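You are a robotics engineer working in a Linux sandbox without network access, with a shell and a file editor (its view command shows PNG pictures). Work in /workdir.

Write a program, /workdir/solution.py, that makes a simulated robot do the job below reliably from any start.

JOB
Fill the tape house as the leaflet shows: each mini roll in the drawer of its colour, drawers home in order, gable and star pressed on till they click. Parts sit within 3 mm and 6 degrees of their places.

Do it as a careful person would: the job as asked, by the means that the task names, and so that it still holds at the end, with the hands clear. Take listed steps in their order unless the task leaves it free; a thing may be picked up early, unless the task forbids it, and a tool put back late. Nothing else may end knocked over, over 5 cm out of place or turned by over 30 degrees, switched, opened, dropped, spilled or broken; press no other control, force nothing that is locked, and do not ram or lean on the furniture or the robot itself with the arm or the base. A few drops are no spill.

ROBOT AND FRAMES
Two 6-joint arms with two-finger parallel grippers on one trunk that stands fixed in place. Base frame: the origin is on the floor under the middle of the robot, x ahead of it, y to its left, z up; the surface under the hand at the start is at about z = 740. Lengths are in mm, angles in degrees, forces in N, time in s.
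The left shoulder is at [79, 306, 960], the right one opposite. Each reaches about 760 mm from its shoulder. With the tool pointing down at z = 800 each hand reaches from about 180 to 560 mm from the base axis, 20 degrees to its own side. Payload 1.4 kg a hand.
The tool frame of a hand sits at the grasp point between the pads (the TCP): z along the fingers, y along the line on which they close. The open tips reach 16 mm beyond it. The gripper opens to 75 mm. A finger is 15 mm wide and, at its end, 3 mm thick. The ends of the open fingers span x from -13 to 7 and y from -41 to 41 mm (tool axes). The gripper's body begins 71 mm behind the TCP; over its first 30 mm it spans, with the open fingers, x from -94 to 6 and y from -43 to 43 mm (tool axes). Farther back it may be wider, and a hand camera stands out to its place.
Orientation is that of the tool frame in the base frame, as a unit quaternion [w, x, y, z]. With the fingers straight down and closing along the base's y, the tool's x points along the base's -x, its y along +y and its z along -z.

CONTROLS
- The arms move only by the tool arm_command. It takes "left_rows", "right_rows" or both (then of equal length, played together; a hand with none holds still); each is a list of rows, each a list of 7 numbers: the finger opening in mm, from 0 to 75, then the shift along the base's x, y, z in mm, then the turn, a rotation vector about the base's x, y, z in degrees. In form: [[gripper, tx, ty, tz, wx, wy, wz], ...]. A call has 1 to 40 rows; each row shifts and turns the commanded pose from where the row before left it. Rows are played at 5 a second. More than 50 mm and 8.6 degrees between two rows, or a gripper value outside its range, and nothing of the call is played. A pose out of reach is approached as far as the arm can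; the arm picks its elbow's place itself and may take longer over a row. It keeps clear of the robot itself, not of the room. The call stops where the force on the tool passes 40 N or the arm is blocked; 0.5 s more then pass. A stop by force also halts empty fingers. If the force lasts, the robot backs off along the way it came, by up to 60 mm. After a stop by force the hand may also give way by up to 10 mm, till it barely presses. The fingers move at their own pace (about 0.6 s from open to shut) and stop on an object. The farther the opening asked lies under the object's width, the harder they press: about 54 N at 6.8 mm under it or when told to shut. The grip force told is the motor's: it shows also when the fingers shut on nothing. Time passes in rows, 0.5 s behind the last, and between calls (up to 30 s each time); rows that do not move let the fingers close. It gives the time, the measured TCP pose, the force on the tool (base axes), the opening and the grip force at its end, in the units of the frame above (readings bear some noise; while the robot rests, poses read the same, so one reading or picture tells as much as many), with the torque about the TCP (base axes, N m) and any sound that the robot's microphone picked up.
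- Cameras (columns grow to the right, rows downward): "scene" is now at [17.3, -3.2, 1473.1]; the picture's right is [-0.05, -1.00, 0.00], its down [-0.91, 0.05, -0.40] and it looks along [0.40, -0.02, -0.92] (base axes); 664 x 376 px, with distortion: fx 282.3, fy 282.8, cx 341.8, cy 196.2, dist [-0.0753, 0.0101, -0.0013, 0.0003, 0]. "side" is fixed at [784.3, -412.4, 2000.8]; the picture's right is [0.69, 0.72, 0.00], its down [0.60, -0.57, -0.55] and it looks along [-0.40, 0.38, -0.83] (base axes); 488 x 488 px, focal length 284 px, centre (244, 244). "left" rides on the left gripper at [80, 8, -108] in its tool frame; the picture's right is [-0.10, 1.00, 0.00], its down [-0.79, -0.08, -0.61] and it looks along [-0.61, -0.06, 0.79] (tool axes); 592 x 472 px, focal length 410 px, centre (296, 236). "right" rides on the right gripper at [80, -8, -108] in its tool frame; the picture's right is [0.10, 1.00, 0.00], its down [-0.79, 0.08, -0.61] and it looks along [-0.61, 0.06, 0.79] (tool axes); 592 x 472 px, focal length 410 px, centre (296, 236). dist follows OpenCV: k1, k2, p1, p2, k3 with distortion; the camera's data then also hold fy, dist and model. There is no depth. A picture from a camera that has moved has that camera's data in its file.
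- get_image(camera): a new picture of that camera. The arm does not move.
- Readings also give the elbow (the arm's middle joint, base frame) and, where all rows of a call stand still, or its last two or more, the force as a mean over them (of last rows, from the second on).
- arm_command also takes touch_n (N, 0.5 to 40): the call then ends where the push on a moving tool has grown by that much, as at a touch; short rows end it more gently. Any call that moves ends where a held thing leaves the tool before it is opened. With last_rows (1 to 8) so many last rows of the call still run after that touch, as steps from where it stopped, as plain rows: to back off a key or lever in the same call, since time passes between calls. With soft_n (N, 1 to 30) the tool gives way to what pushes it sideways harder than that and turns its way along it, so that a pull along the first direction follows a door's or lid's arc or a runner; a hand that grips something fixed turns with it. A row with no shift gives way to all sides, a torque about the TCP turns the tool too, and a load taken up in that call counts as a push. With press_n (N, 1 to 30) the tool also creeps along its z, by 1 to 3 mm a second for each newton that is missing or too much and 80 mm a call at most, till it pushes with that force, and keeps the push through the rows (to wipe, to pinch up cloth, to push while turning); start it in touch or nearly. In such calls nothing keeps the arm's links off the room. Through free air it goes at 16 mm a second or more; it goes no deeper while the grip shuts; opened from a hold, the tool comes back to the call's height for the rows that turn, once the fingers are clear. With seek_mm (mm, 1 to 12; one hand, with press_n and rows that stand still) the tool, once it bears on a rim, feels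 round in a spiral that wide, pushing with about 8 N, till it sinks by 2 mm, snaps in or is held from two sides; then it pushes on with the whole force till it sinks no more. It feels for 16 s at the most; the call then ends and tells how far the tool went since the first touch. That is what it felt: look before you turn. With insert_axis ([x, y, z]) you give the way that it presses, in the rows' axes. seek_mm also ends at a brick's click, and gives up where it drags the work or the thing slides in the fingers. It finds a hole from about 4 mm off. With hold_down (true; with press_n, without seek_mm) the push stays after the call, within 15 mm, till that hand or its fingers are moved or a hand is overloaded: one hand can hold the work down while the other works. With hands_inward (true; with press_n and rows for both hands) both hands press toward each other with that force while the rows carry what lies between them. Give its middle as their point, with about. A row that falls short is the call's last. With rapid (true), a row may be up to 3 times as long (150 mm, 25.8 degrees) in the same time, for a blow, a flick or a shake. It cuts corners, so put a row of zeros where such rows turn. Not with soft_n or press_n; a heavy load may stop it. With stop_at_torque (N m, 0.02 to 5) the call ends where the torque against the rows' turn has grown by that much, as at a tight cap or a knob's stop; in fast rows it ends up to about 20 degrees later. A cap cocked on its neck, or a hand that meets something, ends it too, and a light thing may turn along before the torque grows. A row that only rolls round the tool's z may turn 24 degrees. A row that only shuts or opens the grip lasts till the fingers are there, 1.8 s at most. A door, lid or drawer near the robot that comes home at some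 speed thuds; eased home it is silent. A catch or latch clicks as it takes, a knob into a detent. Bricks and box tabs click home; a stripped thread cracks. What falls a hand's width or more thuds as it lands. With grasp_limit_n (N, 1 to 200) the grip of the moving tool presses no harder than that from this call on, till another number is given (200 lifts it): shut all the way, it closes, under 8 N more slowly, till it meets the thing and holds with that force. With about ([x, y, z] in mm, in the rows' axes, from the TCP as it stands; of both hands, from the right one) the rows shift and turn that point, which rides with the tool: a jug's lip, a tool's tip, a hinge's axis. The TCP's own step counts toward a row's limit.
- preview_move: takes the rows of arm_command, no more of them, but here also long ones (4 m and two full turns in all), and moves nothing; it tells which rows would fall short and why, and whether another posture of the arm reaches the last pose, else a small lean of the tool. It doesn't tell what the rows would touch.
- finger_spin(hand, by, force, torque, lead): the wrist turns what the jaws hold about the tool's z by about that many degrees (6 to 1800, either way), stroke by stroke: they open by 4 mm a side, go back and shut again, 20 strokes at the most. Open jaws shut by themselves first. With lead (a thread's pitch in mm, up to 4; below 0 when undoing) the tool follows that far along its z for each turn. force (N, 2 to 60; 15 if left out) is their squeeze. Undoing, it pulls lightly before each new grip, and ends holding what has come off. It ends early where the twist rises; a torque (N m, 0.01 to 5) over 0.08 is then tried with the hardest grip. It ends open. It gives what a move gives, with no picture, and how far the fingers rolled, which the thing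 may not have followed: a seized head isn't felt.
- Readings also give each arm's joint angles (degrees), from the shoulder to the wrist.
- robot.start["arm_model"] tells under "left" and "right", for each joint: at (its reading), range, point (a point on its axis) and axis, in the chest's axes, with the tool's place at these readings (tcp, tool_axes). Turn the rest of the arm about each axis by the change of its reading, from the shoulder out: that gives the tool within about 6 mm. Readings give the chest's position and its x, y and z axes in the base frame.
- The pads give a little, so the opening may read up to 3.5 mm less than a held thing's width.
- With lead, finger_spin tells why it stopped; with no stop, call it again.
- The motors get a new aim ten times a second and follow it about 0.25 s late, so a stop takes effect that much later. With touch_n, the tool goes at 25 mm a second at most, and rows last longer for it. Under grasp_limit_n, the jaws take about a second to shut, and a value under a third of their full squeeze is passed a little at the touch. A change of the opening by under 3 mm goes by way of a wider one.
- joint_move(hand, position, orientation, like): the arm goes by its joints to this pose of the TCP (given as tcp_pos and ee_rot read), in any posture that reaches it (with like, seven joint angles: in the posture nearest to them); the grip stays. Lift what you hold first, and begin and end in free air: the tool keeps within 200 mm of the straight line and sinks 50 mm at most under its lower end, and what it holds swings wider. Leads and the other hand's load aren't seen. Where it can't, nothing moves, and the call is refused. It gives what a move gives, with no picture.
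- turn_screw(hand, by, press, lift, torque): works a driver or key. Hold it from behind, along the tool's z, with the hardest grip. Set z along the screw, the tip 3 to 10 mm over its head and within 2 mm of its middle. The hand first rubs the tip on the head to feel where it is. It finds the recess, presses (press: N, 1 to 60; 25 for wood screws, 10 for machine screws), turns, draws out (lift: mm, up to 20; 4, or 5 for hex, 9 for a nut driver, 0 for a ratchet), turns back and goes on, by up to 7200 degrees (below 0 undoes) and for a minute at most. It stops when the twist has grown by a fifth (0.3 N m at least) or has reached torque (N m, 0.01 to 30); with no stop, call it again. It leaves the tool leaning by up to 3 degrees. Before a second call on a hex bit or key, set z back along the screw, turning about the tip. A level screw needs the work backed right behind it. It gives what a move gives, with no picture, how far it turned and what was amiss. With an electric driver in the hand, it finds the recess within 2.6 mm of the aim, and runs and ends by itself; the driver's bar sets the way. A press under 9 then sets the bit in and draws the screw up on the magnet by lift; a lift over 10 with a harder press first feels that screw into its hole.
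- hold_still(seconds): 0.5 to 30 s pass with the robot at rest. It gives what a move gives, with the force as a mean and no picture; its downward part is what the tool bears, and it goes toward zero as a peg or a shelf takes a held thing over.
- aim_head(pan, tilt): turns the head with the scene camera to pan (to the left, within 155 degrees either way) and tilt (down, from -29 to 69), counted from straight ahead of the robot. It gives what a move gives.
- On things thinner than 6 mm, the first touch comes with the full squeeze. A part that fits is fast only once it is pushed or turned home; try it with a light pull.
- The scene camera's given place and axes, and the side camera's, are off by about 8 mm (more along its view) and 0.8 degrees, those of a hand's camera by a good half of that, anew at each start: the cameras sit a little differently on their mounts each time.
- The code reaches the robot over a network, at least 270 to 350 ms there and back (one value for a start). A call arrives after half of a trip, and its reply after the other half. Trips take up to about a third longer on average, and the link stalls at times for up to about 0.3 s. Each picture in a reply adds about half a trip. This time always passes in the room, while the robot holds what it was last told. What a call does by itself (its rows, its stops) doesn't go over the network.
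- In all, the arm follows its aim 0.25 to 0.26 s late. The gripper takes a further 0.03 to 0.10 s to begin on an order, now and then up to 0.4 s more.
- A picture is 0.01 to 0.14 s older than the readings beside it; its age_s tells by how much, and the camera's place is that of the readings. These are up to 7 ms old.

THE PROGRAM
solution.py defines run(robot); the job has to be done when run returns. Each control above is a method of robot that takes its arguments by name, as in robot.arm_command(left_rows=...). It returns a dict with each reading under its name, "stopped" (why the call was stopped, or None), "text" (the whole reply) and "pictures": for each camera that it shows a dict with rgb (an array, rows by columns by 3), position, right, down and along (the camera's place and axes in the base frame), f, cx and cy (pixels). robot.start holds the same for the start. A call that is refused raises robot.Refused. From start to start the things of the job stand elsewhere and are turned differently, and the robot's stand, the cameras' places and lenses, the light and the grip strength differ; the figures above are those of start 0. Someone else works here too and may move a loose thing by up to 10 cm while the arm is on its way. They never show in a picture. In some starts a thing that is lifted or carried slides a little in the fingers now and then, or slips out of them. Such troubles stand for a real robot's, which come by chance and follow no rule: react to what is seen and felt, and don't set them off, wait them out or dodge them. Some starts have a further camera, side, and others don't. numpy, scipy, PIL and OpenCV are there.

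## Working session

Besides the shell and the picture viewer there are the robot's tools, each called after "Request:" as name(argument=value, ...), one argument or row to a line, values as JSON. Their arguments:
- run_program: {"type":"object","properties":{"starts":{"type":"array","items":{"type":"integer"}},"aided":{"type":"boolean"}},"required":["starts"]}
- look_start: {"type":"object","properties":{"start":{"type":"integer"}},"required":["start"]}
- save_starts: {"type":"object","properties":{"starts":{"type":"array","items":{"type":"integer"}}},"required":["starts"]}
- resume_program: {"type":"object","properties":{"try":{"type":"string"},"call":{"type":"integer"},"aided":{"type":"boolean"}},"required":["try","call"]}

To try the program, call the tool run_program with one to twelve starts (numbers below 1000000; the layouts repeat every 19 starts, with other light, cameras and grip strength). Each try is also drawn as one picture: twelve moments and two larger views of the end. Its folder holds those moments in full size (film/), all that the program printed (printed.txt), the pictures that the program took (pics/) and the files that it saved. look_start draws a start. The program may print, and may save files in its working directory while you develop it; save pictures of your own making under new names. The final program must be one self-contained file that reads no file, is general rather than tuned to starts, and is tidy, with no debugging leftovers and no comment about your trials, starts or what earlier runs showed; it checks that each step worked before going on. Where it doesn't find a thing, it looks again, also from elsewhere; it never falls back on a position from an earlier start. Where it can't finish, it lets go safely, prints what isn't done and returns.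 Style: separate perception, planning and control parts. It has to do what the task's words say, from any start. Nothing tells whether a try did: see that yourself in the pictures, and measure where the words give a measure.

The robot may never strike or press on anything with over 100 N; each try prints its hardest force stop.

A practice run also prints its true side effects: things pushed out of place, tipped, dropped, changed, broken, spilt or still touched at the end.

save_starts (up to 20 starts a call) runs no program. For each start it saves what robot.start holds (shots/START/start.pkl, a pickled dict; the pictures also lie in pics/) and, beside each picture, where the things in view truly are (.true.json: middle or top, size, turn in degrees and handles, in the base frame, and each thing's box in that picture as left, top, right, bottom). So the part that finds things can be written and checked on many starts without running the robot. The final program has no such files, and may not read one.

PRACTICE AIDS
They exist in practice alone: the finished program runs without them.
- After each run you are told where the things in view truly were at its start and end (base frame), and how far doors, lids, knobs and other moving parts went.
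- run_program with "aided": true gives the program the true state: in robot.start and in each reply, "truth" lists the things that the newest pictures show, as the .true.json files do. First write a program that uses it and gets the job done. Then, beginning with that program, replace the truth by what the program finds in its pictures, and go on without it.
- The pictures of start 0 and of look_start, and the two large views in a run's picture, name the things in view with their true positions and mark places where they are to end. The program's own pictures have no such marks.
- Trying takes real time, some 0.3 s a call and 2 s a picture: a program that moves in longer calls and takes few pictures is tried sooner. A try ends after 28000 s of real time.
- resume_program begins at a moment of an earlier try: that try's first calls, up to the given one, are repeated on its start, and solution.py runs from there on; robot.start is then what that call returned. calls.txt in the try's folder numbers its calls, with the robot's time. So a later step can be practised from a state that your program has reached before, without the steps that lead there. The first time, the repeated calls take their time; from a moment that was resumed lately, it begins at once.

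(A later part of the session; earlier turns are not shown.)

```bash
cd /workdir/dev; cat src/20_shapes*; sed -n 1,129p src/45_estimate*
```

```text
# =============================================================================
# The kit and the hand. A part's x runs from its front to its back; z = 0 is its foot.
# =============================================================================

TABLE = 740.0
TABLE_AREA = np.array([(180.0, -800.0), (900.0, 800.0)])
RIM_WIDTH = 12.0
MAX_OPENING = 75.0

# The leaflet's order: the upper row from left to right, then the lower row.
COLOURS = ("red", "white", "green", "yellow", "blue", "orange", "purple", "pink")
# Their full tints, as log(red / green) and log(green / blue).
TINTS = np.array([(0.95, 0.10), (0.06, 0.08), (-0.44, 0.58), (0.24, 1.03),
                  (-0.27, -0.49), (0.6, 0.74), (0.34, -0.54), (0.55, -0.12)])
CUBBY_PITCH = 53.65
CUBBIES = {colour: shift(24.3, CUBBY_PITCH * (1.5 - k % 4), 53.65 if k < 4 else 22.1)
           for k, colour in enumerate(COLOURS)}
ROLL_SEAT = shift(z=4.5)
GABLE_SEAT = shift(28.0, 0.0, 93.3)
STAR_SEAT = shift(z=70.0)
GABLE_IN_HOLDER = shift(z=16.0)
STAR_IN_BLOCK = shift(z=18.0)
PEG = 10.0  # The length of the gable's pegs and of the star's tab.


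def roll_shape():
    rings = ((17.5, 15.0, 32), (17.5, 0.7, 32), (13.2, 15.0, 16), (10.85, 15.0, 24))
    return Shape([], rounded=[prism(circle(17.5, 16), 2, (0, 15))],
                 lines=[ring_stroke(radius, (0, 0), 2, level, count) for radius, level, count in rings],
                 paint=prism(circle(17.5, 16), 2, (2.5, 7.5, 12.5)))


def drawer_shape():
    outer, inner, height = (-24, 24), (-21, 21), (0, 26)
    walls = [box((-24, -21), outer, height), box((21, 24), outer, height), box(inner, (-24, -21), height),
             box(inner, (21, 24), height), box(inner, inner, (0, 4.5))]
    knob = [prism(circle(5.4, 12, (0, 13)), 0, (-35.8, -29.3)), prism(circle(3.5, 6, (0, 13)), 0, (-29.3, -24))]
    across = (-15, -8, 8, 15)
    return Shape(walls, 4.3, knob, [ring_stroke(5.5, (0, 13), 0, x, 12) for x in (-35.8, -29.3)],
                 bulk=[box(outer, outer, height), box((-36, -24), (-5.5, 5.5), (7.5, 18.5))],
                 paint=np.vstack([box(across, (-24, -21, 21, 24), (17, 22)), box((-24, -21, 21, 24), across, (17, 22)),
                                  box(across, across, [4.5])]))


def house_shape():
    sides = [-109.3, *(CUBBY_PITCH * k + edge for k in (-1.5, -0.5, 0.5, 1.5) for edge in (-24.8, 24.8)), 109.3]
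    base, top = box((-1, 84.3), (-114.5, 114.5), (0, 22.1)), box((0, 56), (-114.7, 114.7), (81.3, 93.3))
    walls = [box((0, 48.4), sides[k:k + 2], (22.1, 81.3)) for k in range(0, 10, 2)]
    back, shelf = box((48.4, 52.4), (-109.3, 109.3), (22.1, 81.3)), box((0, 48.4), sides[1::7], (49.6, 53.65))
    holes = [ring_stroke(4.1, (28, y), 2, 93.3, 12) for y in (-60, 60)]
    band = outline_strokes(oblong((-108.9, 108.9), (2.8, 18.4)), 0, -1.0, 6.3)
    return Shape([base, top, back, shelf, *walls], 6.3, lines=holes + band,
                 bulk=[base, top, box((0, 52.4), (-109.3, 109.3), (22, 82))])


def gable_shape():
    board = prism([(-112.5, 0), (112.5, 0), (112.5, 6), (11, 70), (-11, 70), (-112.5, 6)], 0, (-8, 8))
    marks = [*outline_strokes([(-99, 3.7), (99, 3.7), (0, 66.7)], 0, -8.0, 6.3),
             *outline_strokes(oblong((-2.65, 2.65), (-5.25, 5.25)), 2, 70.0, 2.1),
             ring_stroke(16.0, (0, 29.6), 0, -8.0, 20)]
    pegs = [prism(circle(3.5, 6, (0, y)), 2, (-PEG, 0)) for y in (-60, 60)]
    return Shape([board], 6.3, lines=marks, bulk=[board, *pegs])


def star_shape():
    angles = np.radians(36 * np.arange(10))
    outline = np.c_[np.sin(angles), np.cos(angles)] * np.tile([[24.0], [11.4]], (5, 1)) + (0, 33)
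    rays = [prism([outline[k - 1], outline[k], outline[k + 1], (0, 33)], 0, (-6, 6)) for k in range(0, 10, 2)]
    stem, tab = box((-6, 6), (-6.5, 6.5), (0, 33)), box((-2.3, 2.3), (-4.9, 4.9), (-PEG, 0))
    return Shape([*rays, stem], 2.7, bulk=[*rays, stem, tab])


def leaflet_shape():
    sheet = [(0, -210, 0), (0, 210, 0), (148.5, 210, 257), (148.5, -210, 257)]
    return Shape([np.array([*sheet, (150, -210, 0), (150, 210, 0)], float)],
                 lines=[stroke(sheet[k - 1], sheet[k], 7.0) for k in (0, 1, 2)])


def finger_shape(side):
    """One finger, with its pad in the plane y = 0."""
    profile = ((16, -4.5, 1.5), (3, -17, 3.85), (-11, -27, 6.35), (-50, -55, 22.5), (-62, -64, 23))
    sections = [box((back, 7), (0, side * thickness), [z]) for z, back, thickness in profile]
    pad = box((-8, 7), (0, side * 3.2), [16])
    outer = [(7, side * thickness, z) for z, _, thickness in profile]
    lines = [stroke(outer[0], outer[2], 1.5), stroke(outer[2], outer[3], 2.0),
             stroke((7, 0.4 * side, 16), (7, 1.1 * side, 16), 0.15)]
    return Shape([np.vstack(sections[:3]), np.vstack(sections[2:])], lines=lines,
                 bulk=[np.vstack([pad, *sections[1:3]]), np.vstack(sections[2:])])


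def joined(*parts):
    """Shapes, each with its shift, as one shape."""
    return Shape([carry(place, corners) for shape, place in parts for corners in shape.solids.corners],
                 lines=[(carry(place, shape.points), shape.directions) for shape, place in parts])


ROLL, DRAWER, HOUSE, GABLE, STAR = roll_shape(), drawer_shape(), house_shape(), gable_shape(), star_shape()
HOLDER = Shape([box((-30, 30), (-125, 125), (0, 16))], 6.3)
BLOCK = Shape([box((-25, 25), (-30, 30), (0, 18))], 3.1)
FULL_HOLDER = joined((HOLDER, np.eye(4)), (GABLE, GABLE_IN_HOLDER))
FULL_BLOCK = joined((BLOCK, np.eye(4)), (STAR, STAR_IN_BLOCK))
STANDS = {FULL_HOLDER: (HOLDER, GABLE, GABLE_IN_HOLDER), FULL_BLOCK: (BLOCK, STAR, STAR_IN_BLOCK)}
LEAFLET = leaflet_shape()
SMALL = (ROLL, DRAWER)
NOUNS = {ROLL: "roll", DRAWER: "drawer", HOUSE: "house", GABLE: "gable", STAR: "star", HOLDER: "gable's rest",
         BLOCK: "star's block", LEAFLET: "leaflet"}
FINGERS = {side: finger_shape(side) for side in (1, -1)}
PALM = Shape([box((-70, 8), (-58, 58), (-100, -58))], 20.0)


def hand_parts(tool, opening):
    """The shapes of a gripper, each with its pose."""
    return [(PALM, tool), *((FINGERS[side], tool @ shift(y=side * opening / 2)) for side in FINGERS)]
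# =============================================================================
# Perception: one estimate of the arms' faults and of where all things are
# =============================================================================

class Estimate:
    """A Gaussian belief about all unknown numbers. A slot is the index array of some of them."""

    def __init__(self):
        self.mean, self.spread = np.zeros(0), np.zeros((0, 0))

    def add(self, mean, deviations):
        slot = len(self.mean) + np.arange(len(mean))
        self.mean = np.r_[self.mean, mean]
        self.spread = np.pad(self.spread, (0, len(mean)))
        self.loosen(slot, deviations)
        return slot

    def loosen(self, slot, deviations):
        self.spread[slot, slot] += np.square(deviations)

    def fade(self, slot, kept, deviations):
        self.mean[slot] *= kept
        self.spread[slot] *= kept
        self.spread[:, slot] *= kept
        self.loosen(slot, deviations)

    def columns(self, slot, block):
        rates = np.zeros((len(block), len(self.mean)))
        rates[:, slot] = block
        return rates

    def doubt(self, rates):
        return rates @ self.spread @ rates.T

    def surprise(self, rates, miss, noise):
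        return miss @ np.linalg.solve(self.doubt(rates) + noise, miss)

    def absorb(self, rates, miss, noise):
        shared = rates @ self.spread
        gain = np.linalg.solve(shared @ rates.T + noise, shared).T
        self.mean += gain @ miss
        self.spread -= gain @ shared
        self.spread = (self.spread + self.spread.T) / 2


def sliding(level, yaw):
    """The deviations of a thing that may have slid over the table."""
    return np.array([level, level, 0.0, 0.0, 0.0, yaw])


def floating(way, angle):
    """The deviations of a thing that may have moved in any way."""
    return np.repeat([way, angle], 3).astype(float)


class Thing:
    """Something that stands on the table, or whose bearer is another thing or an arm."""

    def __init__(self, shape, estimate, slot):
        self.shape, self.estimate, self.slot = shape, estimate, slot
        self.name = None
        self.play = sliding(4.0, 4.0)
        self.bearer, self.seat = None, np.eye(4)
        self.tints, self.knob_votes = [], np.zeros(4)
        self.sighting = None
        self.seen = self.missed = 0

    def __str__(self):
        return f"{self.colour} {NOUNS[self.shape]}" if self.shape in SMALL else NOUNS[self.shape]

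    def put(self, bearer, seat, deviations, play=None):
        """Gives it a new bearer. Its play is how it may move there unnoticed."""
        self.bearer, self.seat = bearer, seat
        self.play = sliding(4.0, 4.0) if play is None else play
        self.estimate.fade(self.slot, 0.0, self.apparent(deviations))

    def put_on_table(self, place, deviations):
        self.put(None, upright(*place[:2, 3], TABLE, yaw_of(place)), deviations)

    def loosen(self, deviations):
        self.estimate.loosen(self.slot, self.apparent(deviations))

    @contextlib.contextmanager
    def supposed(self, place):
        """For planning: lets a thing on the table seem to stand elsewhere for a while."""
        seat, self.seat = self.seat, place @ inverse(from_step(self.estimate.mean[self.slot]))
        yield
        self.seat = seat

    def apparent(self, deviations):
        """A roll's turn about its axis does not show."""
        return deviations * (1, 1, 1, 1, 1, self.shape is not ROLL)

    def spin(self, angle):
        """Renames the sides of a thing that looks the same when turned by this angle."""
        spun = turn("z", angle)
        change = step_map(inverse(spun))
        self.seat = self.seat @ spun
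        self.estimate.mean[self.slot] = change @ self.estimate.mean[self.slot]
        self.estimate.spread[self.slot] = change @ self.estimate.spread[self.slot]
        self.estimate.spread[:, self.slot] = self.estimate.spread[:, self.slot] @ change.T
        self.knob_votes = np.roll(self.knob_votes, -round(angle / 90))

    @property
    def place(self):
        """The pose in the bearer's frame."""
        return self.seat @ from_step(self.estimate.mean[self.slot])

    @property
    def pose(self):
        return self.bearer.pose @ self.place if self.bearer else self.place

    @property
    def root(self):
        """What it moves with: itself, a thing on the table or an arm."""
        return self.bearer.root if isinstance(self.bearer, Thing) else self.bearer or self

    @property
    def colour(self):
        """The nearest colour, however pale it shows."""
        if self.name in COLOURS or not self.tints:
            return self.name if self.shape in SMALL else None
        tint = np.median(self.tints, axis=0)
        fullness = (TINTS @ tint / (TINTS ** 2).sum(axis=1)).clip(0.45, 1.05)
        return COLOURS[np.linalg.norm(tint - fullness[:, None] * TINTS, axis=1).argmin()]

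    def rates(self):
        own = self.estimate.columns(self.slot, step_map(self.pose))
        return own + self.bearer.rates() if self.bearer else own
```

```bash
cd /workdir/dev; cat > n1.py <<'E'
# debug finder for the holder at calls
from replay import *
run=sys.argv[1];a,b=int(sys.argv[2]),int(sys.argv[3])
def setup(G):
    fs=G['World'].first_sighting;S=G['Sighting']
    def first(s,view,thing,place,finder):
        log=[]
        class S2(S):
            def __init__(q,*a): S.__init__(q,*a);log.append(q)
        G['Sighting']=S2
        r=fs(s,view,thing,place,finder);G['Sighting']=S
        if a<=G['R'].n<=b and thing.shape is G['FULL_HOLDER']:
            print('  ',G['R'].n,place[:2,3].round(),round(G['yaw_of'](place)),['%s y%.0f s%.2f b%.2f sh%.2f'%((view.arm.camera@q.pose)[:2,3].round(),G['yaw_of'](view.arm.camera@q.pose),q.support,q.balance,q.share) for q in log if q.support>.35],'OK' if r else '')
        return r
    G['World'].first_sighting=first
G=replay(run,b+1,src='/workdir/solution.py' if '-n' in sys.argv else None,setup=setup,quiet=True)
R=G['R']
for n in range(a,b):
    for t in R.E[n][2].get('truth',[]):
        if 'gable' in t['name'] and R.E[n][0]=='get_image': print(n,t['name'],t['centre'],t['yaw'])
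E
python3 n1.py ../runs/020_start5 79 103 | cut -c1-200
```

```text
   84 [823. 214.] 52 [] 
   84 [844. 207.] 52 [] 
   84 [865. 200.] 52 [] 
   84 [886. 193.] 52 [] 
   84 [802. 221.] 52 [] 
   84 [782. 228.] 52 [] 
   84 [875. 174.] 56 ['[924. 145.] y58 s0.37 b0.02 sh0.10', '[924. 145.] y-122 s0.40 b0.02 sh0.12'] 
   84 [719. 274.] 60 [] 
   86 [690. 265.] 48 [] 
   86 [711. 258.] 48 [] 
   86 [732. 252.] 48 [] 
   86 [753. 246.] 48 [] 
   86 [669. 271.] 48 [] 
   86 [647. 277.] 48 [] 
   86 [654. 285.] 36 [] 
   86 [602. 253.] 8 ['[625. 255.] y13 s0.64 b0.60 sh0.57', '[625. 255.] y-167 s0.61 b0.56 sh0.69'] OK
   96 [672. 261.] 44 [] 
   96 [692. 253.] 44 [] 
   96 [713. 245.] 44 [] 
   96 [734. 237.] 44 [] 
   96 [651. 269.] 44 [] 
   96 [631. 276.] 44 [] 
   96 [884. 121.] 68 [] 
   96 [852. 149.] 60 [] 
   98 [617. 256.] 16 ['[621. 255.] y15 s0.37 b0.31 sh0.56', '[621. 255.] y-165 s0.43 b0.37 sh0.70'] 
   98 [637. 247.] 16 ['[621. 255.] y-165 s0.43 b0.37 sh0.70'] 
   98 [657. 237.] 16 [] 
   98 [676. 227.] 16 [] 
   98 [597. 266.] 16 ['[621. 255.] y-165 s0.42 b0.34 sh0.69'] 
   98 [578. 276.] 16 [] 
   98 [793. 220.] 88 [] 
   98 [701. -72.] 176 ['[748. -93.] y177 s0.46 b0.12 sh0.62'] 
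   100 [619. 254.] 16 ['[621. 256.] y15 s0.45 b0.37 sh0.64', '[621. 256.] y-165 s0.47 b0.40 sh0.78'] 
   100 [636. 240.] 16 ['[621. 256.] y15 s0.45 b0.37 sh0.64', '[621. 256.] y-165 s0.41 b0.34 sh0.78'] 
   100 [654. 227.] 16 [] 
   100 [671. 213.] 16 [] 
   100 [602. 267.] 16 ['[621. 256.] y15 s0.45 b0.38 sh0.64', '[621. 256.] y-165 s0.47 b0.40 sh0.77'] 
   100 [584. 281.] 16 [] 
   100 [787. 530.] 92 [] 
   100 [787. 550.] 92 [] 
   102 [637. 267.] 32 [] 
   102 [654. 254.] 32 [] 
   102 [672. 240.] 32 [] 
   102 [689. 227.] 32 [] 
   102 [619. 280.] 32 [] 
   102 [765. 231.] 80 [] 
   102 [733. 203.] 60 [] 
```

```bash
cd /workdir/dev; cat > n2.py <<'E'
# show best FULL_HOLDER fits at calls
from replay import *
import lib
run=sys.argv[1];ns=[int(a) for a in sys.argv[2:] if a.isdigit()];best={}
def setup(G):
    S=G['Sighting']
    class S2(S):
        def __init__(q,*a):
            S.__init__(q,*a);n=G['R'].n
            if n in ns and q.shape is G['FULL_HOLDER'] and (n not in best or q.evidence*q.support>best[n].evidence*best[n].support) and abs(G['yaw_of'](G['W'].arms[0].camera@q.pose))<100: best[n]=q
    G['Sighting']=S2
G=replay(run,max(ns)+1,src='/workdir/solution.py' if '-n' in sys.argv else None,setup=setup,quiet=True)
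ims=[]
for n,q in best.items():
    px=q.picture.pixels(G['carry'](q.pose,q.shape.points[q.shown]));sc=2.6
    lo=np.maximum(px.min(0)-15,0).astype(int);c=np.minimum(lo,[592-260,472-260])
    im=cv2.resize(q.picture.rgb[c[1]:c[1]+260,c[0]:c[0]+260,::-1],None,fx=sc,fy=sc,interpolation=cv2.INTER_CUBIC)
    for p,w in zip(px,q.weights): cv2.circle(im,tuple(((p-c+.5)*sc).astype(int).tolist()),2,(0,255,0) if w>.4 else (0,0,255),-1)
    ims.append(im[::-1,::-1]);print(n,q.support)
cv2.imwrite('../v/a.png',np.hstack(ims))
E
python3 n2.py ../runs/020_start5 98 100; python3 - <<'E'
from m2 import logs
L=logs('../runs/020_start5')
for n in (80,84,86,98,100,101): print(n,[(t['name'],t['centre'],t['yaw']) for t in L[n][2].get('truth',[]) if 'mini' not in t['name'] and 'drawer' not in t['name']])
E
```

```text
98 0.3749568596710001
100 0.4533869371122001
80 [('plywood house', [486.0, 12.0, 787.0], -89.0)]
84 [('plywood house', [486.0, 12.0, 787.0], -89.0)]
86 [('plywood house', [486.0, 12.0, 787.0], -89.0)]
98 [('plywood house', [486.0, 12.0, 787.0], -89.0)]
100 [('plywood house', [486.0, 12.0, 787.0], -89.0)]
101 [('plywood house', [486.0, 12.0, 787.0], -89.0)]
```

View /workdir/v/a.png

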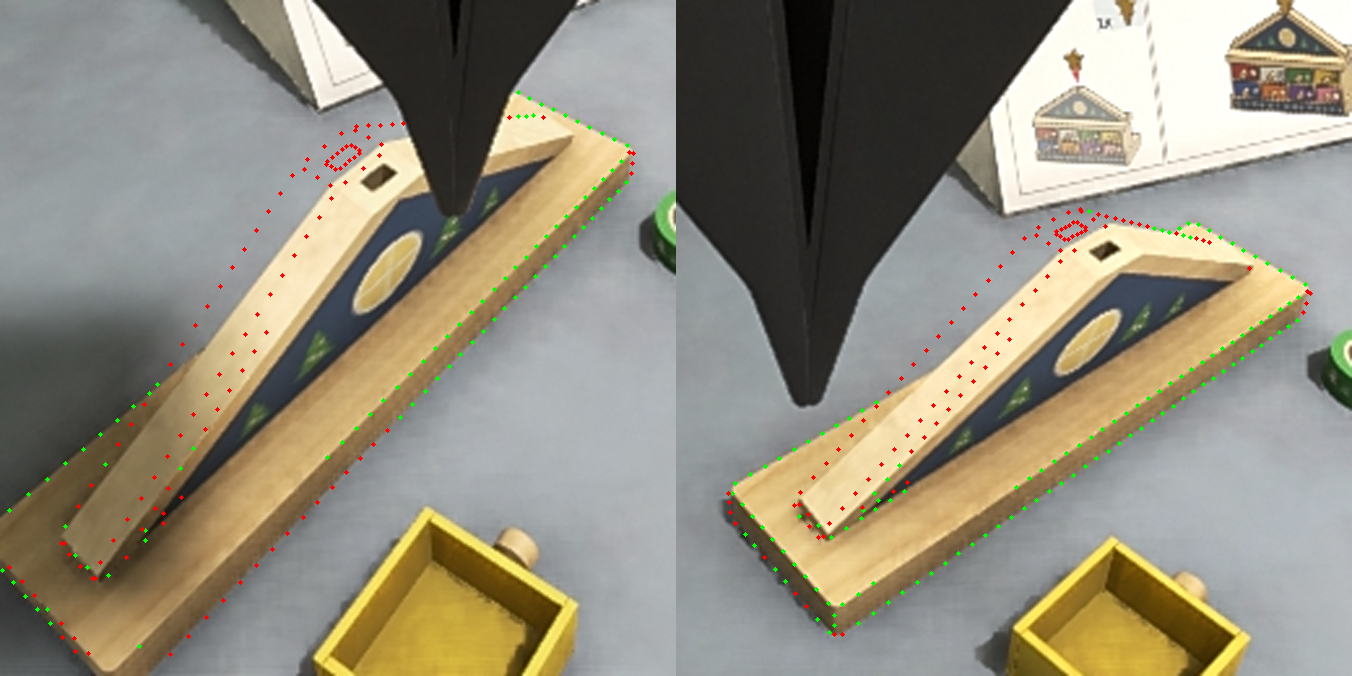

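```bash
cd /workdir/dev; cat mock.py; sed -n 1,185p src/30_kinematics*
```

```text
# planning-level mock: python3 mock.py exp.py layouts... [-v] [-j seed]
import sys,glob,pickle,os,time,traceback,types
os.environ['OPENBLAS_NUM_THREADS']='1'
import numpy as np
def source(L):
    for p in('014','010','009','008'):
        f='/workdir/runs/%s_start%d/world.pkl'%(p,L)
        if os.path.exists(f): return f
SRC=''.join(open(f).read()+'\n\n' for f in sorted(glob.glob('/workdir/dev/src/*.py')))+open('/workdir/dev/rec.py').read()
def build(L,exp,verbose=False,seed=0):
    G={'__name__':'m'};src=SRC+open('/workdir/dev/'+exp).read();open('/tmp/mock_src%d.py'%os.getpid(),'w').write(src)
    exec(compile(src,'/tmp/mock_src%d.py'%os.getpid(),'exec'),G);g=types.SimpleNamespace(**G)
    T,F,rims=pickle.load(open(source(L),'rb'));LOG=G['LOG']=[]
    def note(*a):
        if str(a[0]).startswith('   '): return
        LOG.append(' '.join(map(str,a)))
        if verbose: print('%.0f'%time.process_time(),LOG[-1])
    G['note']=note;G['print']=note;G['dump']=lambda*a:0
    A=g.Arm;rng=np.random.default_rng(seed)
    def init(s,robot,name,world):
        g.ArmModel.__init__(s,name,np.array([0,0,960.]),world.estimate);s.world=world;s.load=s.grasp=None;s.grip=0;s.pending=0;s.robot=robot;s.force=np.zeros(3)
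        if not seed: world.estimate.mean[s.slot]=F[len(world.arms)]
        s.read(s.chain.solve(g.upright(*s.chain.shoulder[:2],1010.,0)@g.shift(200.)@g.FINGERS_DOWN),0);s.aim=s.joints;world.arms.append(s)
    def follow(s,tools,speed=200,grip=None,**o):
        q=s.solve(tools)
        if g.slack(q).min()<0: raise g.Trouble('MOCK limit %s'%q[g.slack(q).argmin()])
        s.read(q[-1],s.opening if grip is None else grip);s.aim=s.joints;return {'text':'click','stopped':None}
    def set_grip(s,grip,**o): s.opening=grip or s.pending;s.pending=0
    def look(s,*w):
        for t in s.world.things: t.sighting=types.SimpleNamespace(support=1,share=1);t.missed=0
    A.__init__,A.follow,A.set_grip,A.look=init,follow,set_grip,look
    A.check_aim=lambda *a:0
    A.play=lambda s,*a,**k:{'text':'click','stopped':None}
    g.Entry.lodge=lambda s:s.feel(g.NOSED_IN);g.Arm.press=lambda *a:{"text":"click"}
    cl=G['clasp']
    def clasp(arm,thing,grasp,*a): arm.pending=grasp.width;cl(arm,thing,grasp,*a)
    G['clasp']=clasp
    SH={'drawer':g.DRAWER,'roll':g.ROLL,'house':g.HOUSE,'gable':g.GABLE,'star':g.STAR,'holder':g.HOLDER,'block':g.BLOCK,'leaflet':g.LEAFLET,"gable's rest":g.HOLDER,"star's block":g.BLOCK}
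    def survey(W):
        G['WW']=W;W.rims=rims;kit={};TT=list(T)
        if L==17: TT.append(('drawer',g.upright(801,296,740,61)@g.shift(6),2,'purple',0))
        common=g.shift(*rng.normal(size=2)*5*bool(seed))
        for n,P,seen,c,_ in TT:
            t=W.create(SH[n]);t.seen=seen;t.put_on_table(common@P@g.upright(*rng.normal(size=2)*2*bool(seed),0,rng.normal()*2*bool(seed)),g.sliding(1,1));t.name=n
            if t.shape in g.SMALL: t.name=None;t.tints=[] if isinstance(c,str) or c is None else [c];t.name=c if isinstance(c,str) else t.colour;kit[t.shape,t.name]=t
            else: kit[t.shape]=t
        for sh in g.SMALL:   # old dumps: repair colours
            ts=[t for t in W.of(sh) if kit.get((sh,t.name)) is not t or t.name is None];cs=[c for c in g.COLOURS if (sh,c) not in kit]
            for t,c in zip(ts,cs): t.name=c;kit[sh,c]=t
        for st,p,seat in g.STANDS.values(): kit[p].put(kit[st],seat,g.floating(.1,.1))
        if g.LEAFLET not in kit: note('no leaflet')
        return kit
    G['survey']=survey
    return G
def one(a):
    L,exp,v,seed=a;t=time.process_time();G=build(L,exp,v,seed);err=''
    try: G['main'](types.SimpleNamespace(Refused=KeyError))
    except G['Trouble'] as e: err='TROUBLE '+str(e)
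    except Exception: err=traceback.format_exc()[-700:]
    import top,cv2;cv2.imwrite('/tmp/top%d.png'%L,top.top(G,G['WW'],title='L%d %s'%(L,err[:70])))
    log=G['LOG'];cnt=lambda w:sum(l.startswith(w) for l in log)
    return 'L%d/%d cpu%.0f carry%d slide%d stow%d !!%d %s %s'%(L,seed,time.process_time()-t,cnt('carry_out'),100*sum(l.startswith('slide') and ' w0 ' in l and ('drawer' in l[:22] or 'roll' in l[:22]) for l in log)+cnt('slide'),cnt('run'),cnt('!!'),err,[l for l in log if l.startswith(('Not done','!!'))][-1:] if not err else '')
if __name__=='__main__':
    a=sys.argv[2:];v='-v' in a;seed=int(a[a.index('-j')+1]) if '-j' in a else 0
    Ls=[int(x) for x in (a[:a.index('-j')] if '-j' in a else a) if x.isdigit()] or range(19)
    if v: [print(one((L,sys.argv[1],v,seed))) for L in Ls]
    else:
        from multiprocessing import Pool
        for r in Pool(2).imap(one,[(L,sys.argv[1],v,seed) for L in Ls]): print(r,flush=True)
# =============================================================================
# Kinematics: the arm as drawn, and as it truly stands
# =============================================================================

JOINT_LOW = np.array([-148.0, -88.0, 28.0, -88.0, 2.0, -118.0])
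JOINT_HIGH = np.array([173.0, 118.0, 175.0, 88.0, 178.0, 118.0])
UPPER_ARM, FOREARM, WRIST_LINK = 264.0, np.array([-60.0, 245.0]), 74.0
FLANGE_TO_TOOL = shift(44.0, 0.0, 166.3)
LINK_MASSES = ((1.47, (0, 0, 130)), (0.98, (-50, 0, 125)), (0.47, (-35, 0, 55)), (0.4, (0, 0, 10)),
               (0.55, (0, 0, 75)))
FINGERS_DOWN = turn("y", 180.0)


def pointing(yaw, tilt, roll=0.0):
    """The tool pointing down, tilted toward the direction yaw and rolled about its own z."""
    return turn("z", yaw) @ turn("y", np.negative(tilt)) @ turn("z", roll) @ FINGERS_DOWN


class Chain:
    """One arm's links. Side is +1 for the left arm and -1 for the right, its mirror image."""

    def __init__(self, side, chest):
        self.side = side
        self.shoulder = np.add(chest, (60.0, 300.0 * side, 0.0))
        mirror = np.diag([1.0, side, 1.0, 1.0])
        self.mount = mirror @ from_step([79.7, 7.8, -107.9, -28.44, -31.38, 91.77]) @ np.diag([side, 1.0, 1.0, 1.0])

    def frames(self, joints):
        """The frames of the six joints and of the tool."""
        q = np.moveaxis(joints, -1, 0)
        links = (pose(self.shoulder) @ turn("z", -self.side * q[0]),
                 shift(20.0) @ turn("y", q[1]),
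                 shift(z=UPPER_ARM) @ turn("y", q[2]),
                 shift(FOREARM[0], 0.0, FOREARM[1]) @ turn("y", q[3]),
                 shift(z=WRIST_LINK) @ turn("x", self.side * (90 - q[4])),
                 turn("z", -self.side * q[5]),
                 FLANGE_TO_TOOL)
        return list(itertools.accumulate(links, np.matmul))

    def tool(self, joints):
        return self.frames(joints)[-1]

    def axes(self, frames):
        """The directions about which the joints' angles grow."""
        signs = (-self.side, 1, 1, 1, -self.side, -self.side)
        return [sign * frame[..., :3, k] for frame, sign, k in zip(frames, signs, (2, 1, 1, 1, 0, 2))]

    def twists(self, frames):
        """The step about the origin that a degree of each joint gives, as six columns."""
        axes = np.array(self.axes(frames))
        return np.c_[np.radians(np.cross([frame[:3, 3] for frame in frames[:6]], axes)), axes].T

    def loads(self, joints):
        """The torque (N m) that the arm's own weight puts on each joint."""
        frames = self.frames(joints)
        axes = self.axes(frames)
        loads, moment, mass = np.zeros(np.shape(joints)), 0.0, 0.0
        for k in range(5, 0, -1):
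            link_mass, centre = LINK_MASSES[k - 1]
            mass += link_mass
            moment = moment + link_mass * (frames[k] @ (*centre, 1.0))[..., :3]
            lever = moment - mass * frames[k][..., :3, 3]
            loads[..., k] = 9.81e-3 * (lever[..., 0] * axes[k][..., 1] - lever[..., 1] * axes[k][..., 0])
        return loads

    def solve(self, tool):
        """The joint angles for tool poses. Where the arm is too short, the elbow is past its limit by as much."""
        wrist = (tool @ inverse(FLANGE_TO_TOOL))[..., :3, 3] - self.shoulder
        azimuth = np.degrees(np.arctan2(wrist[..., 1], wrist[..., 0]))
        hand = turn("z", -azimuth) @ tool @ FINGERS_DOWN
        pitch = np.arctan2(hand[..., 0, 2], hand[..., 2, 2])
        sway = np.degrees(np.arcsin(-hand[..., 1, 2].clip(-1, 1)))
        roll = np.degrees(np.arctan2(hand[..., 1, 0], hand[..., 1, 1]))
        out = np.hypot(wrist[..., 0], wrist[..., 1]) - 20.0 + WRIST_LINK * np.sin(pitch)
        up = wrist[..., 2] + WRIST_LINK * np.cos(pitch)
        forearm = np.linalg.norm(FOREARM)
        cosine = (out ** 2 + up ** 2 - UPPER_ARM ** 2 - forearm ** 2) / (2 * UPPER_ARM * forearm)
        bend = np.arccos(cosine.clip(-1, 1))
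        lift = np.arctan2(out, up) - np.arctan2(forearm * np.sin(bend), UPPER_ARM + forearm * np.cos(bend))
        elbow = bend - np.arctan2(*FOREARM)
        return np.stack([-self.side * azimuth, np.degrees(lift), np.degrees(elbow) - 100 * (cosine - 1).clip(0),
                         np.degrees(pitch - lift - elbow) + 180, 90 + self.side * sway, self.side * roll], axis=-1)

    def sharpen(self, joints, position):
        """Coarsely read joint angles, corrected by the finer reading of the tool's position."""
        frames = self.frames(joints)
        rates = (step_map(pose(-frames[-1][:3, 3])) @ self.twists(frames))[:3]
        miss = position - frames[-1][:3, 3]
        return joints + rates.T @ np.linalg.solve(rates @ rates.T + 2.0 * np.eye(3), miss)


def slack(joints):
    """How many degrees are left to the nearest joint limit."""
    return np.minimum(joints - JOINT_LOW, JOINT_HIGH - joints).min(axis=-1)


def unstretched(joints, least=21.0):
    """Rows of joint angles with the elbow kept from going straight, which shortens the arm by next to nothing."""
    bent = joints + np.outer((least - joints[:, 2].clip(13.8)).clip(0), (0, -0.49, 0, -0.51, 0, 0))
    bent[:, 2] = bent[:, 2].clip(least)
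    return bent


class ArmModel:
    """Where a hand truly is, given its motors' readings and the faults estimated so far."""

    shape = PALM
    OFFSETS, FLEX, BASE, MOUNT, WANDER = (slice(k, k + 6) for k in range(0, 30, 6))
    EXPECTED = np.r_[np.zeros(6), 0, 0.05, 0.2, 0.35, 0.8, 0, 0, 0, 0, 0, -0.8, 0, np.zeros(12)]
    WANDER_SPREAD = np.array([0.5, 0.5, 0.5, 0.08, 0.08, 0.08])
    SPREAD = np.r_[1.5, 1.5, 2, 3, 2, 2.5, 0.01, 0.05, 0.15, 0.4, 0.6, 0.01, 10, 10, 10, 0.4, 0.8, 0.1,
                   2.5, 2.5, 5, 0.5, 0.5, 0.5, WANDER_SPREAD]
    BACKLASH = np.array([0.14, 0.04, 0.02, 0.02, 0.06, 0.05])

    def __init__(self, name, chest, estimate):
        self.name = name
        self.chain = Chain(1 if name == "left" else -1, chest)
        self.estimate = estimate
        self.slot = estimate.add(self.EXPECTED, self.SPREAD)
        self.joints = None
        self.heading = np.zeros(6)
        self.travelled = 0.0
        self.opening = MAX_OPENING
        self.known = None, None

    def read(self, joints, opening):
        if self.joints is not None:
            self.heading = (self.heading + (joints - self.joints) / self.BACKLASH).clip(-1, 1)
            self.travelled += np.linalg.norm(joints - self.joints)
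        self.joints, self.opening = joints, max(0.0, opening)

    @property
    def faults(self):
        return self.estimate.mean[self.slot]

    @property
    def base(self):
        return pose(self.chain.shoulder) @ from_step(self.faults[self.BASE]) @ pose(-self.chain.shoulder)

    def bending(self, joints):
        return self.faults[self.OFFSETS] + self.faults[self.FLEX] * self.chain.loads(joints)

    def frames(self, joints, heading=0.0):
        base = self.base
        frames = [base @ f for f in self.chain.frames(joints + self.bending(joints) - self.BACKLASH * heading)]
        frames[-1] = frames[-1] @ from_step(self.faults[self.WANDER])
        return frames

    def solve(self, tool):
        """The readings at which the tool truly has these poses, backlash aside."""
        true = self.chain.solve(inverse(self.base) @ tool @ inverse(from_step(self.faults[self.WANDER])))
        return true - self.bending(true - self.bending(true))

    @property
    def pose(self):
        state = self.joints.tobytes(), self.faults.tobytes()
        if state != self.known[0]:
            self.known = state, self.frames(self.joints, self.heading)[-1]
        return self.known[1]

    @property
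    def mount(self):
        return self.chain.mount @ from_step(self.faults[self.MOUNT])

    @property
    def camera(self):
        return self.pose @ self.mount

    def rates(self):
        """The tool's step about the origin for a unit of each unknown."""
        frames = self.frames(self.joints, self.heading)
        twists = self.chain.twists(frames)
        block = np.hstack([twists, twists * self.chain.loads(self.joints), step_map(pose(self.chain.shoulder)),
                           np.zeros((6, 6)), step_map(frames[-1])])
        return self.estimate.columns(self.slot, block)

    def mount_rates(self):
        """The same for the camera, as far as it does not move with the tool."""
        return self.estimate.columns(self.slot[self.MOUNT], step_map(self.camera))

    def forget_wander(self):
        """What the model leaves unexplained fades as the arm moves on."""
        kept = 0.9 * math.exp(-self.travelled / 40)
        self.estimate.fade(self.slot[self.WANDER], kept, self.WANDER_SPREAD * math.sqrt(1 - kept ** 2))
        self.travelled = 0.0
```

```bash
cd /workdir/dev; cat src/60_routes*; grep -n "^def \|^class " src/10_geometry*
```

```text
# =============================================================================
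# Planning: room around the arm, and routes through it
# =============================================================================

def balls(points, radius):
    return np.c_[points, np.full(len(points), radius)]


FINGER_BALLS = np.vstack([balls(finger.skin, 0.0) for finger in FINGERS.values()])
BODY_BALLS = np.vstack([balls(box(np.linspace(-82, -6, 5), np.linspace(-44, 44, 6), (-78, -92)), 13.0),
                        balls(box([-44], [0], (-115, -140, -165)), 42.0), balls(box((0, 25, 50), [0], [-122]), 15.0),
                        balls(box((76, 86), (-8, 8), (-106, -118)), 14.0)])
FINGER_SIDES = np.repeat(list(FINGERS), [len(finger.skin) for finger in FINGERS.values()])
FAR = 40.0
# The robot's body, as the height and the front of a low part and a high part.
TRUNK = ((860.0, 170.0), (1000.0, 90.0))


def placed(things):
    """Things as obstacles: shapes with poses."""
    return [(thing.shape, thing.pose) for thing in things]


def skin_of(things, frame):
    """Points all over some things, in a frame."""
    return np.vstack([np.zeros((0, 3)), *(carry(inverse(frame) @ thing.pose, thing.shape.skin) for thing in things)])


def room_among(obstacles, points, radii=0.0):
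    """For each row of points, the least distance of their balls from any obstacle."""
    radii = np.broadcast_to(radii, points.shape[1])
    room = np.full(len(points), FAR)
    low, high = points.min(axis=1) - radii.max(), points.max(axis=1) + radii.max()
    for shape, place in obstacles:
        corners = carry(place, box(*shape.bulk.bounds.T))
        bottom, top = corners.min(axis=0) - 0.7 * FAR, corners.max(axis=0) + 0.7 * FAR
        rows = np.flatnonzero(((low < top) & (high > bottom)).all(axis=1))
        near = points[rows]
        row, column = np.nonzero(((near + radii[:, None] > bottom) & (near - radii[:, None] < top)).all(axis=2))
        if len(row):
            gaps = shape.bulk.distance(carry(inverse(place), near[row, column])) - radii[column]
            np.minimum.at(room, rows[row], gaps)
    return room


class Space:
    """The room that an arm, and what it holds, has among the things.

    A wall may stand at the table's rim, unless the arm already is beyond it.
    """

    def __init__(self, world, arm, ignore=(), with_other_hand=False):
        self.world, self.arm = world, arm
        load = skin_of([thing for thing in world.things if thing.root is arm and thing not in ignore], arm.pose)
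        self.carried = np.vstack([FINGER_BALLS, BODY_BALLS, balls(load, 0.0)])
        self.obstacles = placed(thing for thing in world.things if thing.root is not arm and thing not in ignore)
        self.obstacles += [part for other in world.arms if with_other_hand and other is not arm
                           for part in hand_parts(other.pose, other.opening)]
        points, radii = self.balls(arm.pose[None], arm.joints[None], np.array([arm.opening]))
        self.beyond_rim = max(RIM_WIDTH, (radii - world.inside_rims(points)).max() + 3.0)

    def balls(self, tools, joints, openings):
        """The centres of the balls that fill the load, the hand and the forearm, and their radii."""
        frames = self.arm.frames(joints)
        hand = carry(tools, self.carried[:, :3])
        hand[:, :len(FINGER_SIDES)] += FINGER_SIDES[:, None] * (tools[:, :3, 1] * openings[:, None] / 2)[:, None]
        links = [carry(frames[2], box([FOREARM[0] / 2], [0], (0, 65, 130, 195))),
                 carry(frames[3], [(0, 0, 0), (0, 0, 50)])]
        return np.concatenate([hand, *links], axis=1), np.r_[self.carried[:, 3], np.full(6, 45.0)]

    def room(self, tools, openings, least_slack=1.5):
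        """The room at each tool pose: below zero in a collision or out of reach."""
        joints = self.arm.solve(tools)
        room = np.full(len(tools), -50.0)
        able = slack(joints) > least_slack
        if able.any():
            points, radii = self.balls(tools[able], joints[able], np.broadcast_to(openings, len(tools))[able])
            inside = self.world.inside_rims(points) + self.beyond_rim - radii
            as_read = carry(self.arm.chain.tool(joints[able]), BODY_BALLS[:, :3])
            ahead = [np.maximum(as_read[..., 2] - top, as_read[..., 0] - front) for top, front in TRUNK]
            room[able] = np.min([room_among(self.obstacles, points, radii), inside.min(axis=1),
                                 (np.min(ahead, axis=0) - BODY_BALLS[:, 3]).min(axis=1) + 5.0,
                                 (points[..., 2] - radii).min(axis=1) - TABLE], axis=0)
        return room

    def blind(self, tools):
        """Whether the house stands between the camera and the fingers at each tool pose."""
        sight = np.linspace(self.arm.mount[:3, 3], (0, 0, 10), 12)[:-3]
        return room_among([part for part in self.obstacles if part[0] is HOUSE], carry(tools, sight)) < 8


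def to_polar(arm, tool):
    """A tool pose as bearing, radius and height from the shoulder's axis, twist, and two angles of swing."""
    x, y, _ = tool[:3, 3] - arm.chain.shoulder
    bearing = math.degrees(math.atan2(y, x))
    hand = turn("z", -bearing) @ tool @ FINGERS_DOWN
    twist = yaw_of(hand)
    return np.r_[bearing, math.hypot(x, y), tool[2, 3], twist, turn_vector((turn("z", -twist) @ hand)[:3, :3])[:2]]


def from_polar(arm, polar):
    bearing, radius, height, twist = polar.T[:4]
    swing = identities([len(polar)])
    swing[:, :3, :3] = Rotation.from_rotvec(np.c_[polar[:, 4:], np.zeros(len(polar))], degrees=True).as_matrix()
    return upright(*arm.chain.shoulder[:2], height, bearing) @ upright(radius, 0, 0, twist) @ swing @ FINGERS_DOWN


POLAR_SCALE = np.array([7.5, 1.0, 1.0, 3.0, 4.0, 4.0])


def route(space, start, goal, opening, wanted_room=12.0):
    """Tool poses that lead from start to goal clear of all things, low where possible; None if there is no way."""
    arm = space.arm
    ends = np.array([to_polar(arm, start), to_polar(arm, goal)])
    lifts, pulls = grid((0, 30, 65, 100, 150, 210), (0, 70, 160))
    detours = np.c_[np.zeros(len(lifts)), -pulls, lifts, np.zeros((len(lifts), 3))][1:]
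    nodes = np.vstack([ends, *(end + detours for end in ends)])
    nodes = np.vstack([nodes, *(np.c_[nodes[2:, :3], np.tile(end[3:], (len(nodes) - 2, 1))] for end in ends)])
    nodes = nodes[np.sort(np.unique(np.c_[nodes, np.arange(len(nodes)) == 1].round(), axis=0, return_index=True)[1])]
    least_slack = min(1.5, slack(arm.solve(start)) - 1.0)
    rooms = space.room(from_polar(arm, nodes), opening, least_slack)
    if rooms[1] <= -50:
        return None
    ends_room = rooms[:2].clip(None, wanted_room)
    nodes = nodes[(rooms > wanted_room) | (np.arange(len(nodes)) < 2)]
    lengths = np.linalg.norm((nodes[:, None] - nodes) * POLAR_SCALE, axis=2)
    costs, legs = lengths + 30.0, {}
    while True:
        way = shortest_way(costs)
        if way is None:
            return None
        for a, b in zip(way, way[1:]):
            if (a, b) not in legs:
                leg = np.linspace(nodes[a], nodes[b], int(lengths[a, b] / 14) + 2)
                from_ends = np.linalg.norm((leg[:, None] - ends) * POLAR_SCALE, axis=2)
                needed = np.where(from_ends < 45, ends_room - 1.0, (ends_room - 1.0).clip(0) + 0.15 * (from_ends - 45))
                legs[a, b] = from_polar(arm, leg)
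                if (space.room(legs[a, b], opening, least_slack) < needed.min(axis=1).clip(None, wanted_room))[1:].any():
                    costs[a, b] = np.inf
                    break
        else:
            return np.concatenate([legs[a, b] for a, b in zip(way, way[1:])])


def shortest_way(costs):
    """The cheapest chain of nodes from node 0 to node 1."""
    total, before = np.full(len(costs), np.inf), np.zeros(len(costs), int)
    total[0] = 0.0
    for _ in range(4):
        through = total[:, None] + costs
        better = through.min(axis=0) < total
        total[better], before[better] = through.min(axis=0)[better], through.argmin(axis=0)[better]
    way = [1]
    while np.isfinite(total[1]) and way[0] != 0:
        way.insert(0, before[way[0]])
    return way if way[0] == 0 else None


def best_view(world, weights, highest_only=False):
    """The arm and tool pose from which the most of the weighted table spots show, and how well each one does."""
    options = []
    wanted = np.flatnonzero(weights > 0.03 * weights.max())
    stations = ((280, 1000), (430, 960), (380, 900), (520, 940), (550, 890))[:2 if highest_only else None]
    bearings, yaws, tilts = grid(np.arange(-42, 43, 14), (-60, -30, 0, 30, 60), (0, 15, 30))
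    for arm in world.arms:
        tools = np.concatenate([upright(*arm.chain.shoulder[:2], height, bearings) @ shift(radius)
                                @ pointing(yaws, tilts) for radius, height in stations])
        if arm.chain.side not in world.rims:
            tools = tools[arm.chain.side * (tools[:, 1, 3] - arm.chain.shoulder[1]) < -30]
        tools = tools[Space(world, arm).room(tools, arm.opening) > 25]
        points = carry(inverse(tools @ arm.mount), TABLE_SPOTS[wanted])
        across, down = (points[..., k] / points[..., 2].clip(1) for k in (0, 1))
        inside = (np.abs(across) < 0.62) & (down > -0.48) & (down < np.where(np.abs(across) > 0.3, 0.4, -0.05))
        scores = inside * plainness(points)
        for k in np.argsort(-(scores @ weights[wanted]))[:40]:
            shown = np.zeros(len(weights))
            shown[wanted] = scores[k]
            for thing in world.things:
                if thing.shape not in SMALL and shown.any():
                    back = inverse(thing.pose)
                    eye = (back @ tools[k] @ arm.mount)[:3, 3]
                    shown[shown > 0] *= ~thing.shape.bulk.hides(carry(back, TABLE_SPOTS[shown > 0]), eye)
            way = np.abs(arm.solve(tools[k]) - arm.joints).max()
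            options.append((shown @ weights / (1 + way / 200), arm, tools[k], shown))
    return max(options, key=lambda option: option[0])[1:]
5:def pose(position=(0, 0, 0), rotation=None):
13:def identities(shape):
19:def shift(x=0.0, y=0.0, z=0.0):
25:def turn(axis, angle):
36:def upright(x, y, z, yaw):
40:def yaw_of(matrix):
44:def lean_of(matrix):
48:def levelled(matrix):
52:def wrap(angle, period=360.0):
56:def inverse(matrix):
63:def carry(matrix, points):
69:def from_step(step):
74:def turn_vector(rotation):
78:def to_step(matrix):
82:def step_map(matrix):
91:def between(start, end, count):
101:def gap(a, b):
106:def grid(*axes):
111:def box(x, y, z):
115:def prism(outline, axis, ends):
120:def circle(radius, count, centre=(0, 0)):
125:def stroke(start, end, spacing):
133:def outline_strokes(outline, axis, level, spacing):
138:def ring_stroke(radius, centre, axis, level, count):
143:def oblong(first, second):
148:class Solids:
217:class Shape:
```

```bash
cd /workdir/dev; cat > n3.py <<'E'
import mock,types,numpy as np
for L in range(19):
    G=mock.build(L,'e14.py');g=types.SimpleNamespace(**G)
    W=g.World();A=[g.Arm(None,h,W) for h in('left','right')];K=g.survey(W)
    H=K[g.HOLDER];F=K.get(g.LEAFLET);a=A[0]
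    ign=[t for t in W.things if t.shape in g.SMALL or t.shape is g.HOUSE]
    sp=g.Space(W,a,ign);res=[]
    for psi in (0,15,25,35,45,55,65,75):
        ok=[]
        for y in (-70,-35,0,35,70):
            top=70-max(0,abs(y)-11)*.63
            for tilt in (30,40,48,55):
                for s in (1,-1):
                    T=K[g.GABLE].pose@g.shift(0,y,top-(16 if abs(y)<20 else 20))@g.pointing(s*(psi-90),tilt)@g.shift(z=-10.)
                    if sp.room(T[None],75.)[0]>2: ok.append((s,y,tilt))
        if ok: res.append((psi,len(ok),sorted({o[:2] for o in ok})))
    hk=[]
    for tilt in (30,40,48,54,59):
      for yaw in (-20,0,20,40):
        for roll in (0,-60,60,-90,90):
          sl=np.tan(np.radians(tilt))
          T=H.pose@g.fingertip((34+9*sl,112,7),yaw,tilt,roll)
          if sp.room(T[None],0.)[0]>1: hk.append((tilt,roll))
    print(L,'H',H.pose[:2,3].round(),round(g.yaw_of(H.pose)),'r%.0f'%g.gap(H.pose,g.pose(a.chain.shoulder)),'leaf',F.pose[:2,3].round(),round(g.yaw_of(F.pose)),'B',K[g.BLOCK].pose[:2,3].round(),round(g.yaw_of(K[g.BLOCK].pose)),[(r[0],r[2]) for r in res[:2]],'hook',sorted(set(hk))[:2])
E
python3 n3.py
```

```text
0 H [667. 203.] 2 r615 leaf [737. -62.] -2 B [ 642. -317.] 168 [(25, [(1, -35), (1, 0), (1, 35), (1, 70)]), (35, [(1, -35), (1, 0), (1, 35), (1, 70)])] hook [(40, 0), (40, 60)]
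1 H [631. 245.] -2 r573 leaf [722. -99.] -1 B [ 557. -329.] 157 [(15, [(1, -35)]), (25, [(-1, 0), (-1, 35), (1, -35), (1, 0), (1, 35), (1, 70)])] hook [(40, 0), (40, 60)]
2 H [655. 200.] -1 r604 leaf [708. -72.] 0 B [ 632. -294.] 27 [(25, [(1, -35), (1, 0), (1, 35), (1, 70)]), (35, [(1, -35), (1, 0), (1, 35), (1, 70)])] hook [(40, 0), (40, 60)]
3 H [618. 304.] 4 r558 leaf [735. -84.] 0 B [ 590. -187.] 29 [(15, [(1, -35), (1, 0)]), (25, [(-1, -35), (-1, 0), (-1, 35), (-1, 70), (1, -70), (1, -35), (1, 0), (1, 35), (1, 70)])] hook [(30, 0), (40, 0)]
4 H [667. 266.] -2 r608 leaf [723. -49.] 1 B [ 658. -284.] -2 [(25, [(1, -35)]), (35, [(-1, -35), (-1, 0), (1, -35), (1, 0), (1, 35), (1, 70)])] hook [(40, 0), (48, 0)]
5 H [659. 250.] 0 r601 leaf [728. -11.] -4 B [ 722. -311.] 165 [(25, [(1, -35), (1, 0), (1, 35)]), (35, [(-1, 0), (1, -35), (1, 0), (1, 35), (1, 70)])] hook [(40, 0), (48, 0)]
6 H [748. 411.] -24 r697 leaf [774.  59.] 1 B [612. -57.] 4 [(25, [(-1, -70), (-1, -35)]), (35, [(-1, -70), (-1, -35), (-1, 0)])] hook []
7 H [669. 114.] 1 r636 leaf [ 738. -147.] 2 B [ 527. -328.] -4 [(25, [(1, -35), (1, 0), (1, 35), (1, 70)]), (35, [(1, 0), (1, 35), (1, 70)])] hook [(40, 0), (40, 60)]
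8 H [635. 266.] 1 r576 leaf [706. -18.] -4 B [ 533. -301.] 25 [(25, [(-1, 35), (1, -35), (1, 0), (1, 35), (1, 70)]), (35, [(-1, -35), (-1, 0), (-1, 35), (1, -35), (1, 0), (1, 35), (1, 70)])] hook [(40, 0), (40, 60)]
9 H [646. 257.] -3 r588 leaf [738. -54.] 1 B [ 547. -203.] 7 [(25, [(-1, 0), (-1, 35), (1, -35), (1, 0)]), (35, [(-1, -70), (-1, -35), (-1, 0), (-1, 35), (1, -35), (1, 0), (1, 35), (1, 70)])] hook [(40, 0), (48, 0)]
10 H [694. 371.] 0 r638 leaf [757.  45.] 2 B [ 706. -223.] 8 [(45, [(-1, -70), (-1, -35), (-1, 0)]), (55, [(-1, -70), (-1, -35), (-1, 0), (1, 0), (1, 35)])] hook []
11 H [661. 213.] 0 r607 leaf [ 726. -113.] 1 B [ 665. -272.] 30 [(25, [(1, -35), (1, 0), (1, 35)]), (35, [(1, -35), (1, 0), (1, 35), (1, 70)])] hook [(40, 0), (48, 0)]
12 H [647. 275.] 6 r588 leaf [723.   0.] -1 B [ 622. -341.] 5 [(25, [(1, -35), (1, 0), (1, 35), (1, 70)]), (35, [(-1, 0), (1, -35), (1, 0), (1, 35), (1, 70)])] hook [(40, 0), (40, 60)]
13 H [616. 382.] 3 r562 leaf [735.  55.] -1 B [673. -82.] 29 [(15, [(-1, 0), (-1, 35)]), (25, [(-1, -70), (-1, -35), (-1, 0), (-1, 35), (-1, 70), (1, -70), (1, -35), (1, 0)])] hook [(40, 0), (48, 0)]
14 H [644. 253.] 0 r586 leaf [695.  -0.] 0 B [ 535. -353.] 150 [(25, [(-1, 35), (1, -35), (1, 0), (1, 35)]), (35, [(-1, -35), (-1, 0), (-1, 35), (1, -35), (1, 0), (1, 35), (1, 70)])] hook [(40, 0), (40, 60)]
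15 H [622. 283.] -12 r562 leaf [725. -55.] -2 B [ 564. -348.] 16 [(15, [(-1, -70), (-1, -35), (-1, 0), (-1, 35)]), (25, [(-1, -70), (-1, -35), (-1, 0), (-1, 35), (-1, 70), (1, -35)])] hook [(40, 0), (48, 0)]
16 H [596. 412.] 2 r548 leaf [706.  16.] 0 B [ 571. -127.] -2 [(15, [(-1, -70), (-1, -35), (-1, 0), (-1, 35), (-1, 70)]), (25, [(-1, -70), (-1, -35), (-1, 0), (-1, 35), (-1, 70), (1, -70), (1, -35)])] hook [(40, 0), (48, 0)]
17 H [635. 301.] 0 r575 leaf [713.  -1.] 3 B [ 590. -309.] 156 [(25, [(-1, 0), (-1, 35), (1, -35), (1, 0)]), (35, [(-1, -70), (-1, -35), (-1, 0), (-1, 35), (1, -35), (1, 0), (1, 35), (1, 70)])] hook [(40, 0), (48, 0)]
18 H [702. 273.] 27 r643 leaf [ 704. -111.] -1 B [ 639. -273.] 10 [(15, [(1, 0), (1, 35), (1, 70)]), (25, [(1, -35), (1, 0), (1, 35), (1, 70)])] hook [(40, 0), (40, 60)]
```

```bash
cd /workdir/dev; grep -n "fit \|press\|snap" ../runs/020_start0/notes.txt | tail -14 | cut -c1-120; SC=0.8 COLS=3 python3 sh1.py ../runs/020_start0 185 203 212 293 294 297 2>&1 | cut -c1-10
```

```text
142:[270 520]    fit [ 0.5  0.9  9.3  0.3 -0.3  0.2]
143:[271 525]    press 5.0 F [-4.6  3.   1.2] 
145:[273 525]    fit [ 0.5  1.   9.5  0.3 -0.5  0.2]
160:[294 547]    fit [-0.6 -0.7  0.5  0.2  0.3 -0.1]
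161:[295 552]    press 5.0 F [ 5.8 -3.5  3.6] 
163:[297 552]    fit [-0.5 -0.6  0.7  0.2  0.2 -0.1]
164:[298 557]    press 10.0 F [ 7.5 -5.2  3.5] 
166:[300 557]    fit [-0.5 -0.7  0.7  0.2  0.2 -0.1]
167:[301 561]    press 15.0 F [ 4.5 -1.5  0.9] 
169:[303 561]    fit [-0.4 -0.6  0.6  0.3  0.1 -0.1]
170:[304 566]    press 20.0 F [ 3.8 -1.6  0.6] 
172:[306 566]    fit [-0.3 -0.7  0.6  0.3  0.1 -0. ]
173:[307 571]    press 28.0 F [-4.7  1.8 -1.1] 
175:[309 571]    fit [-0.3 -0.7  0.6  0.3  0.1  0. ]
185 [('rol
203 [('rol
212 [('dra
293 [('gab
294 [('rol
297 [('rol
```

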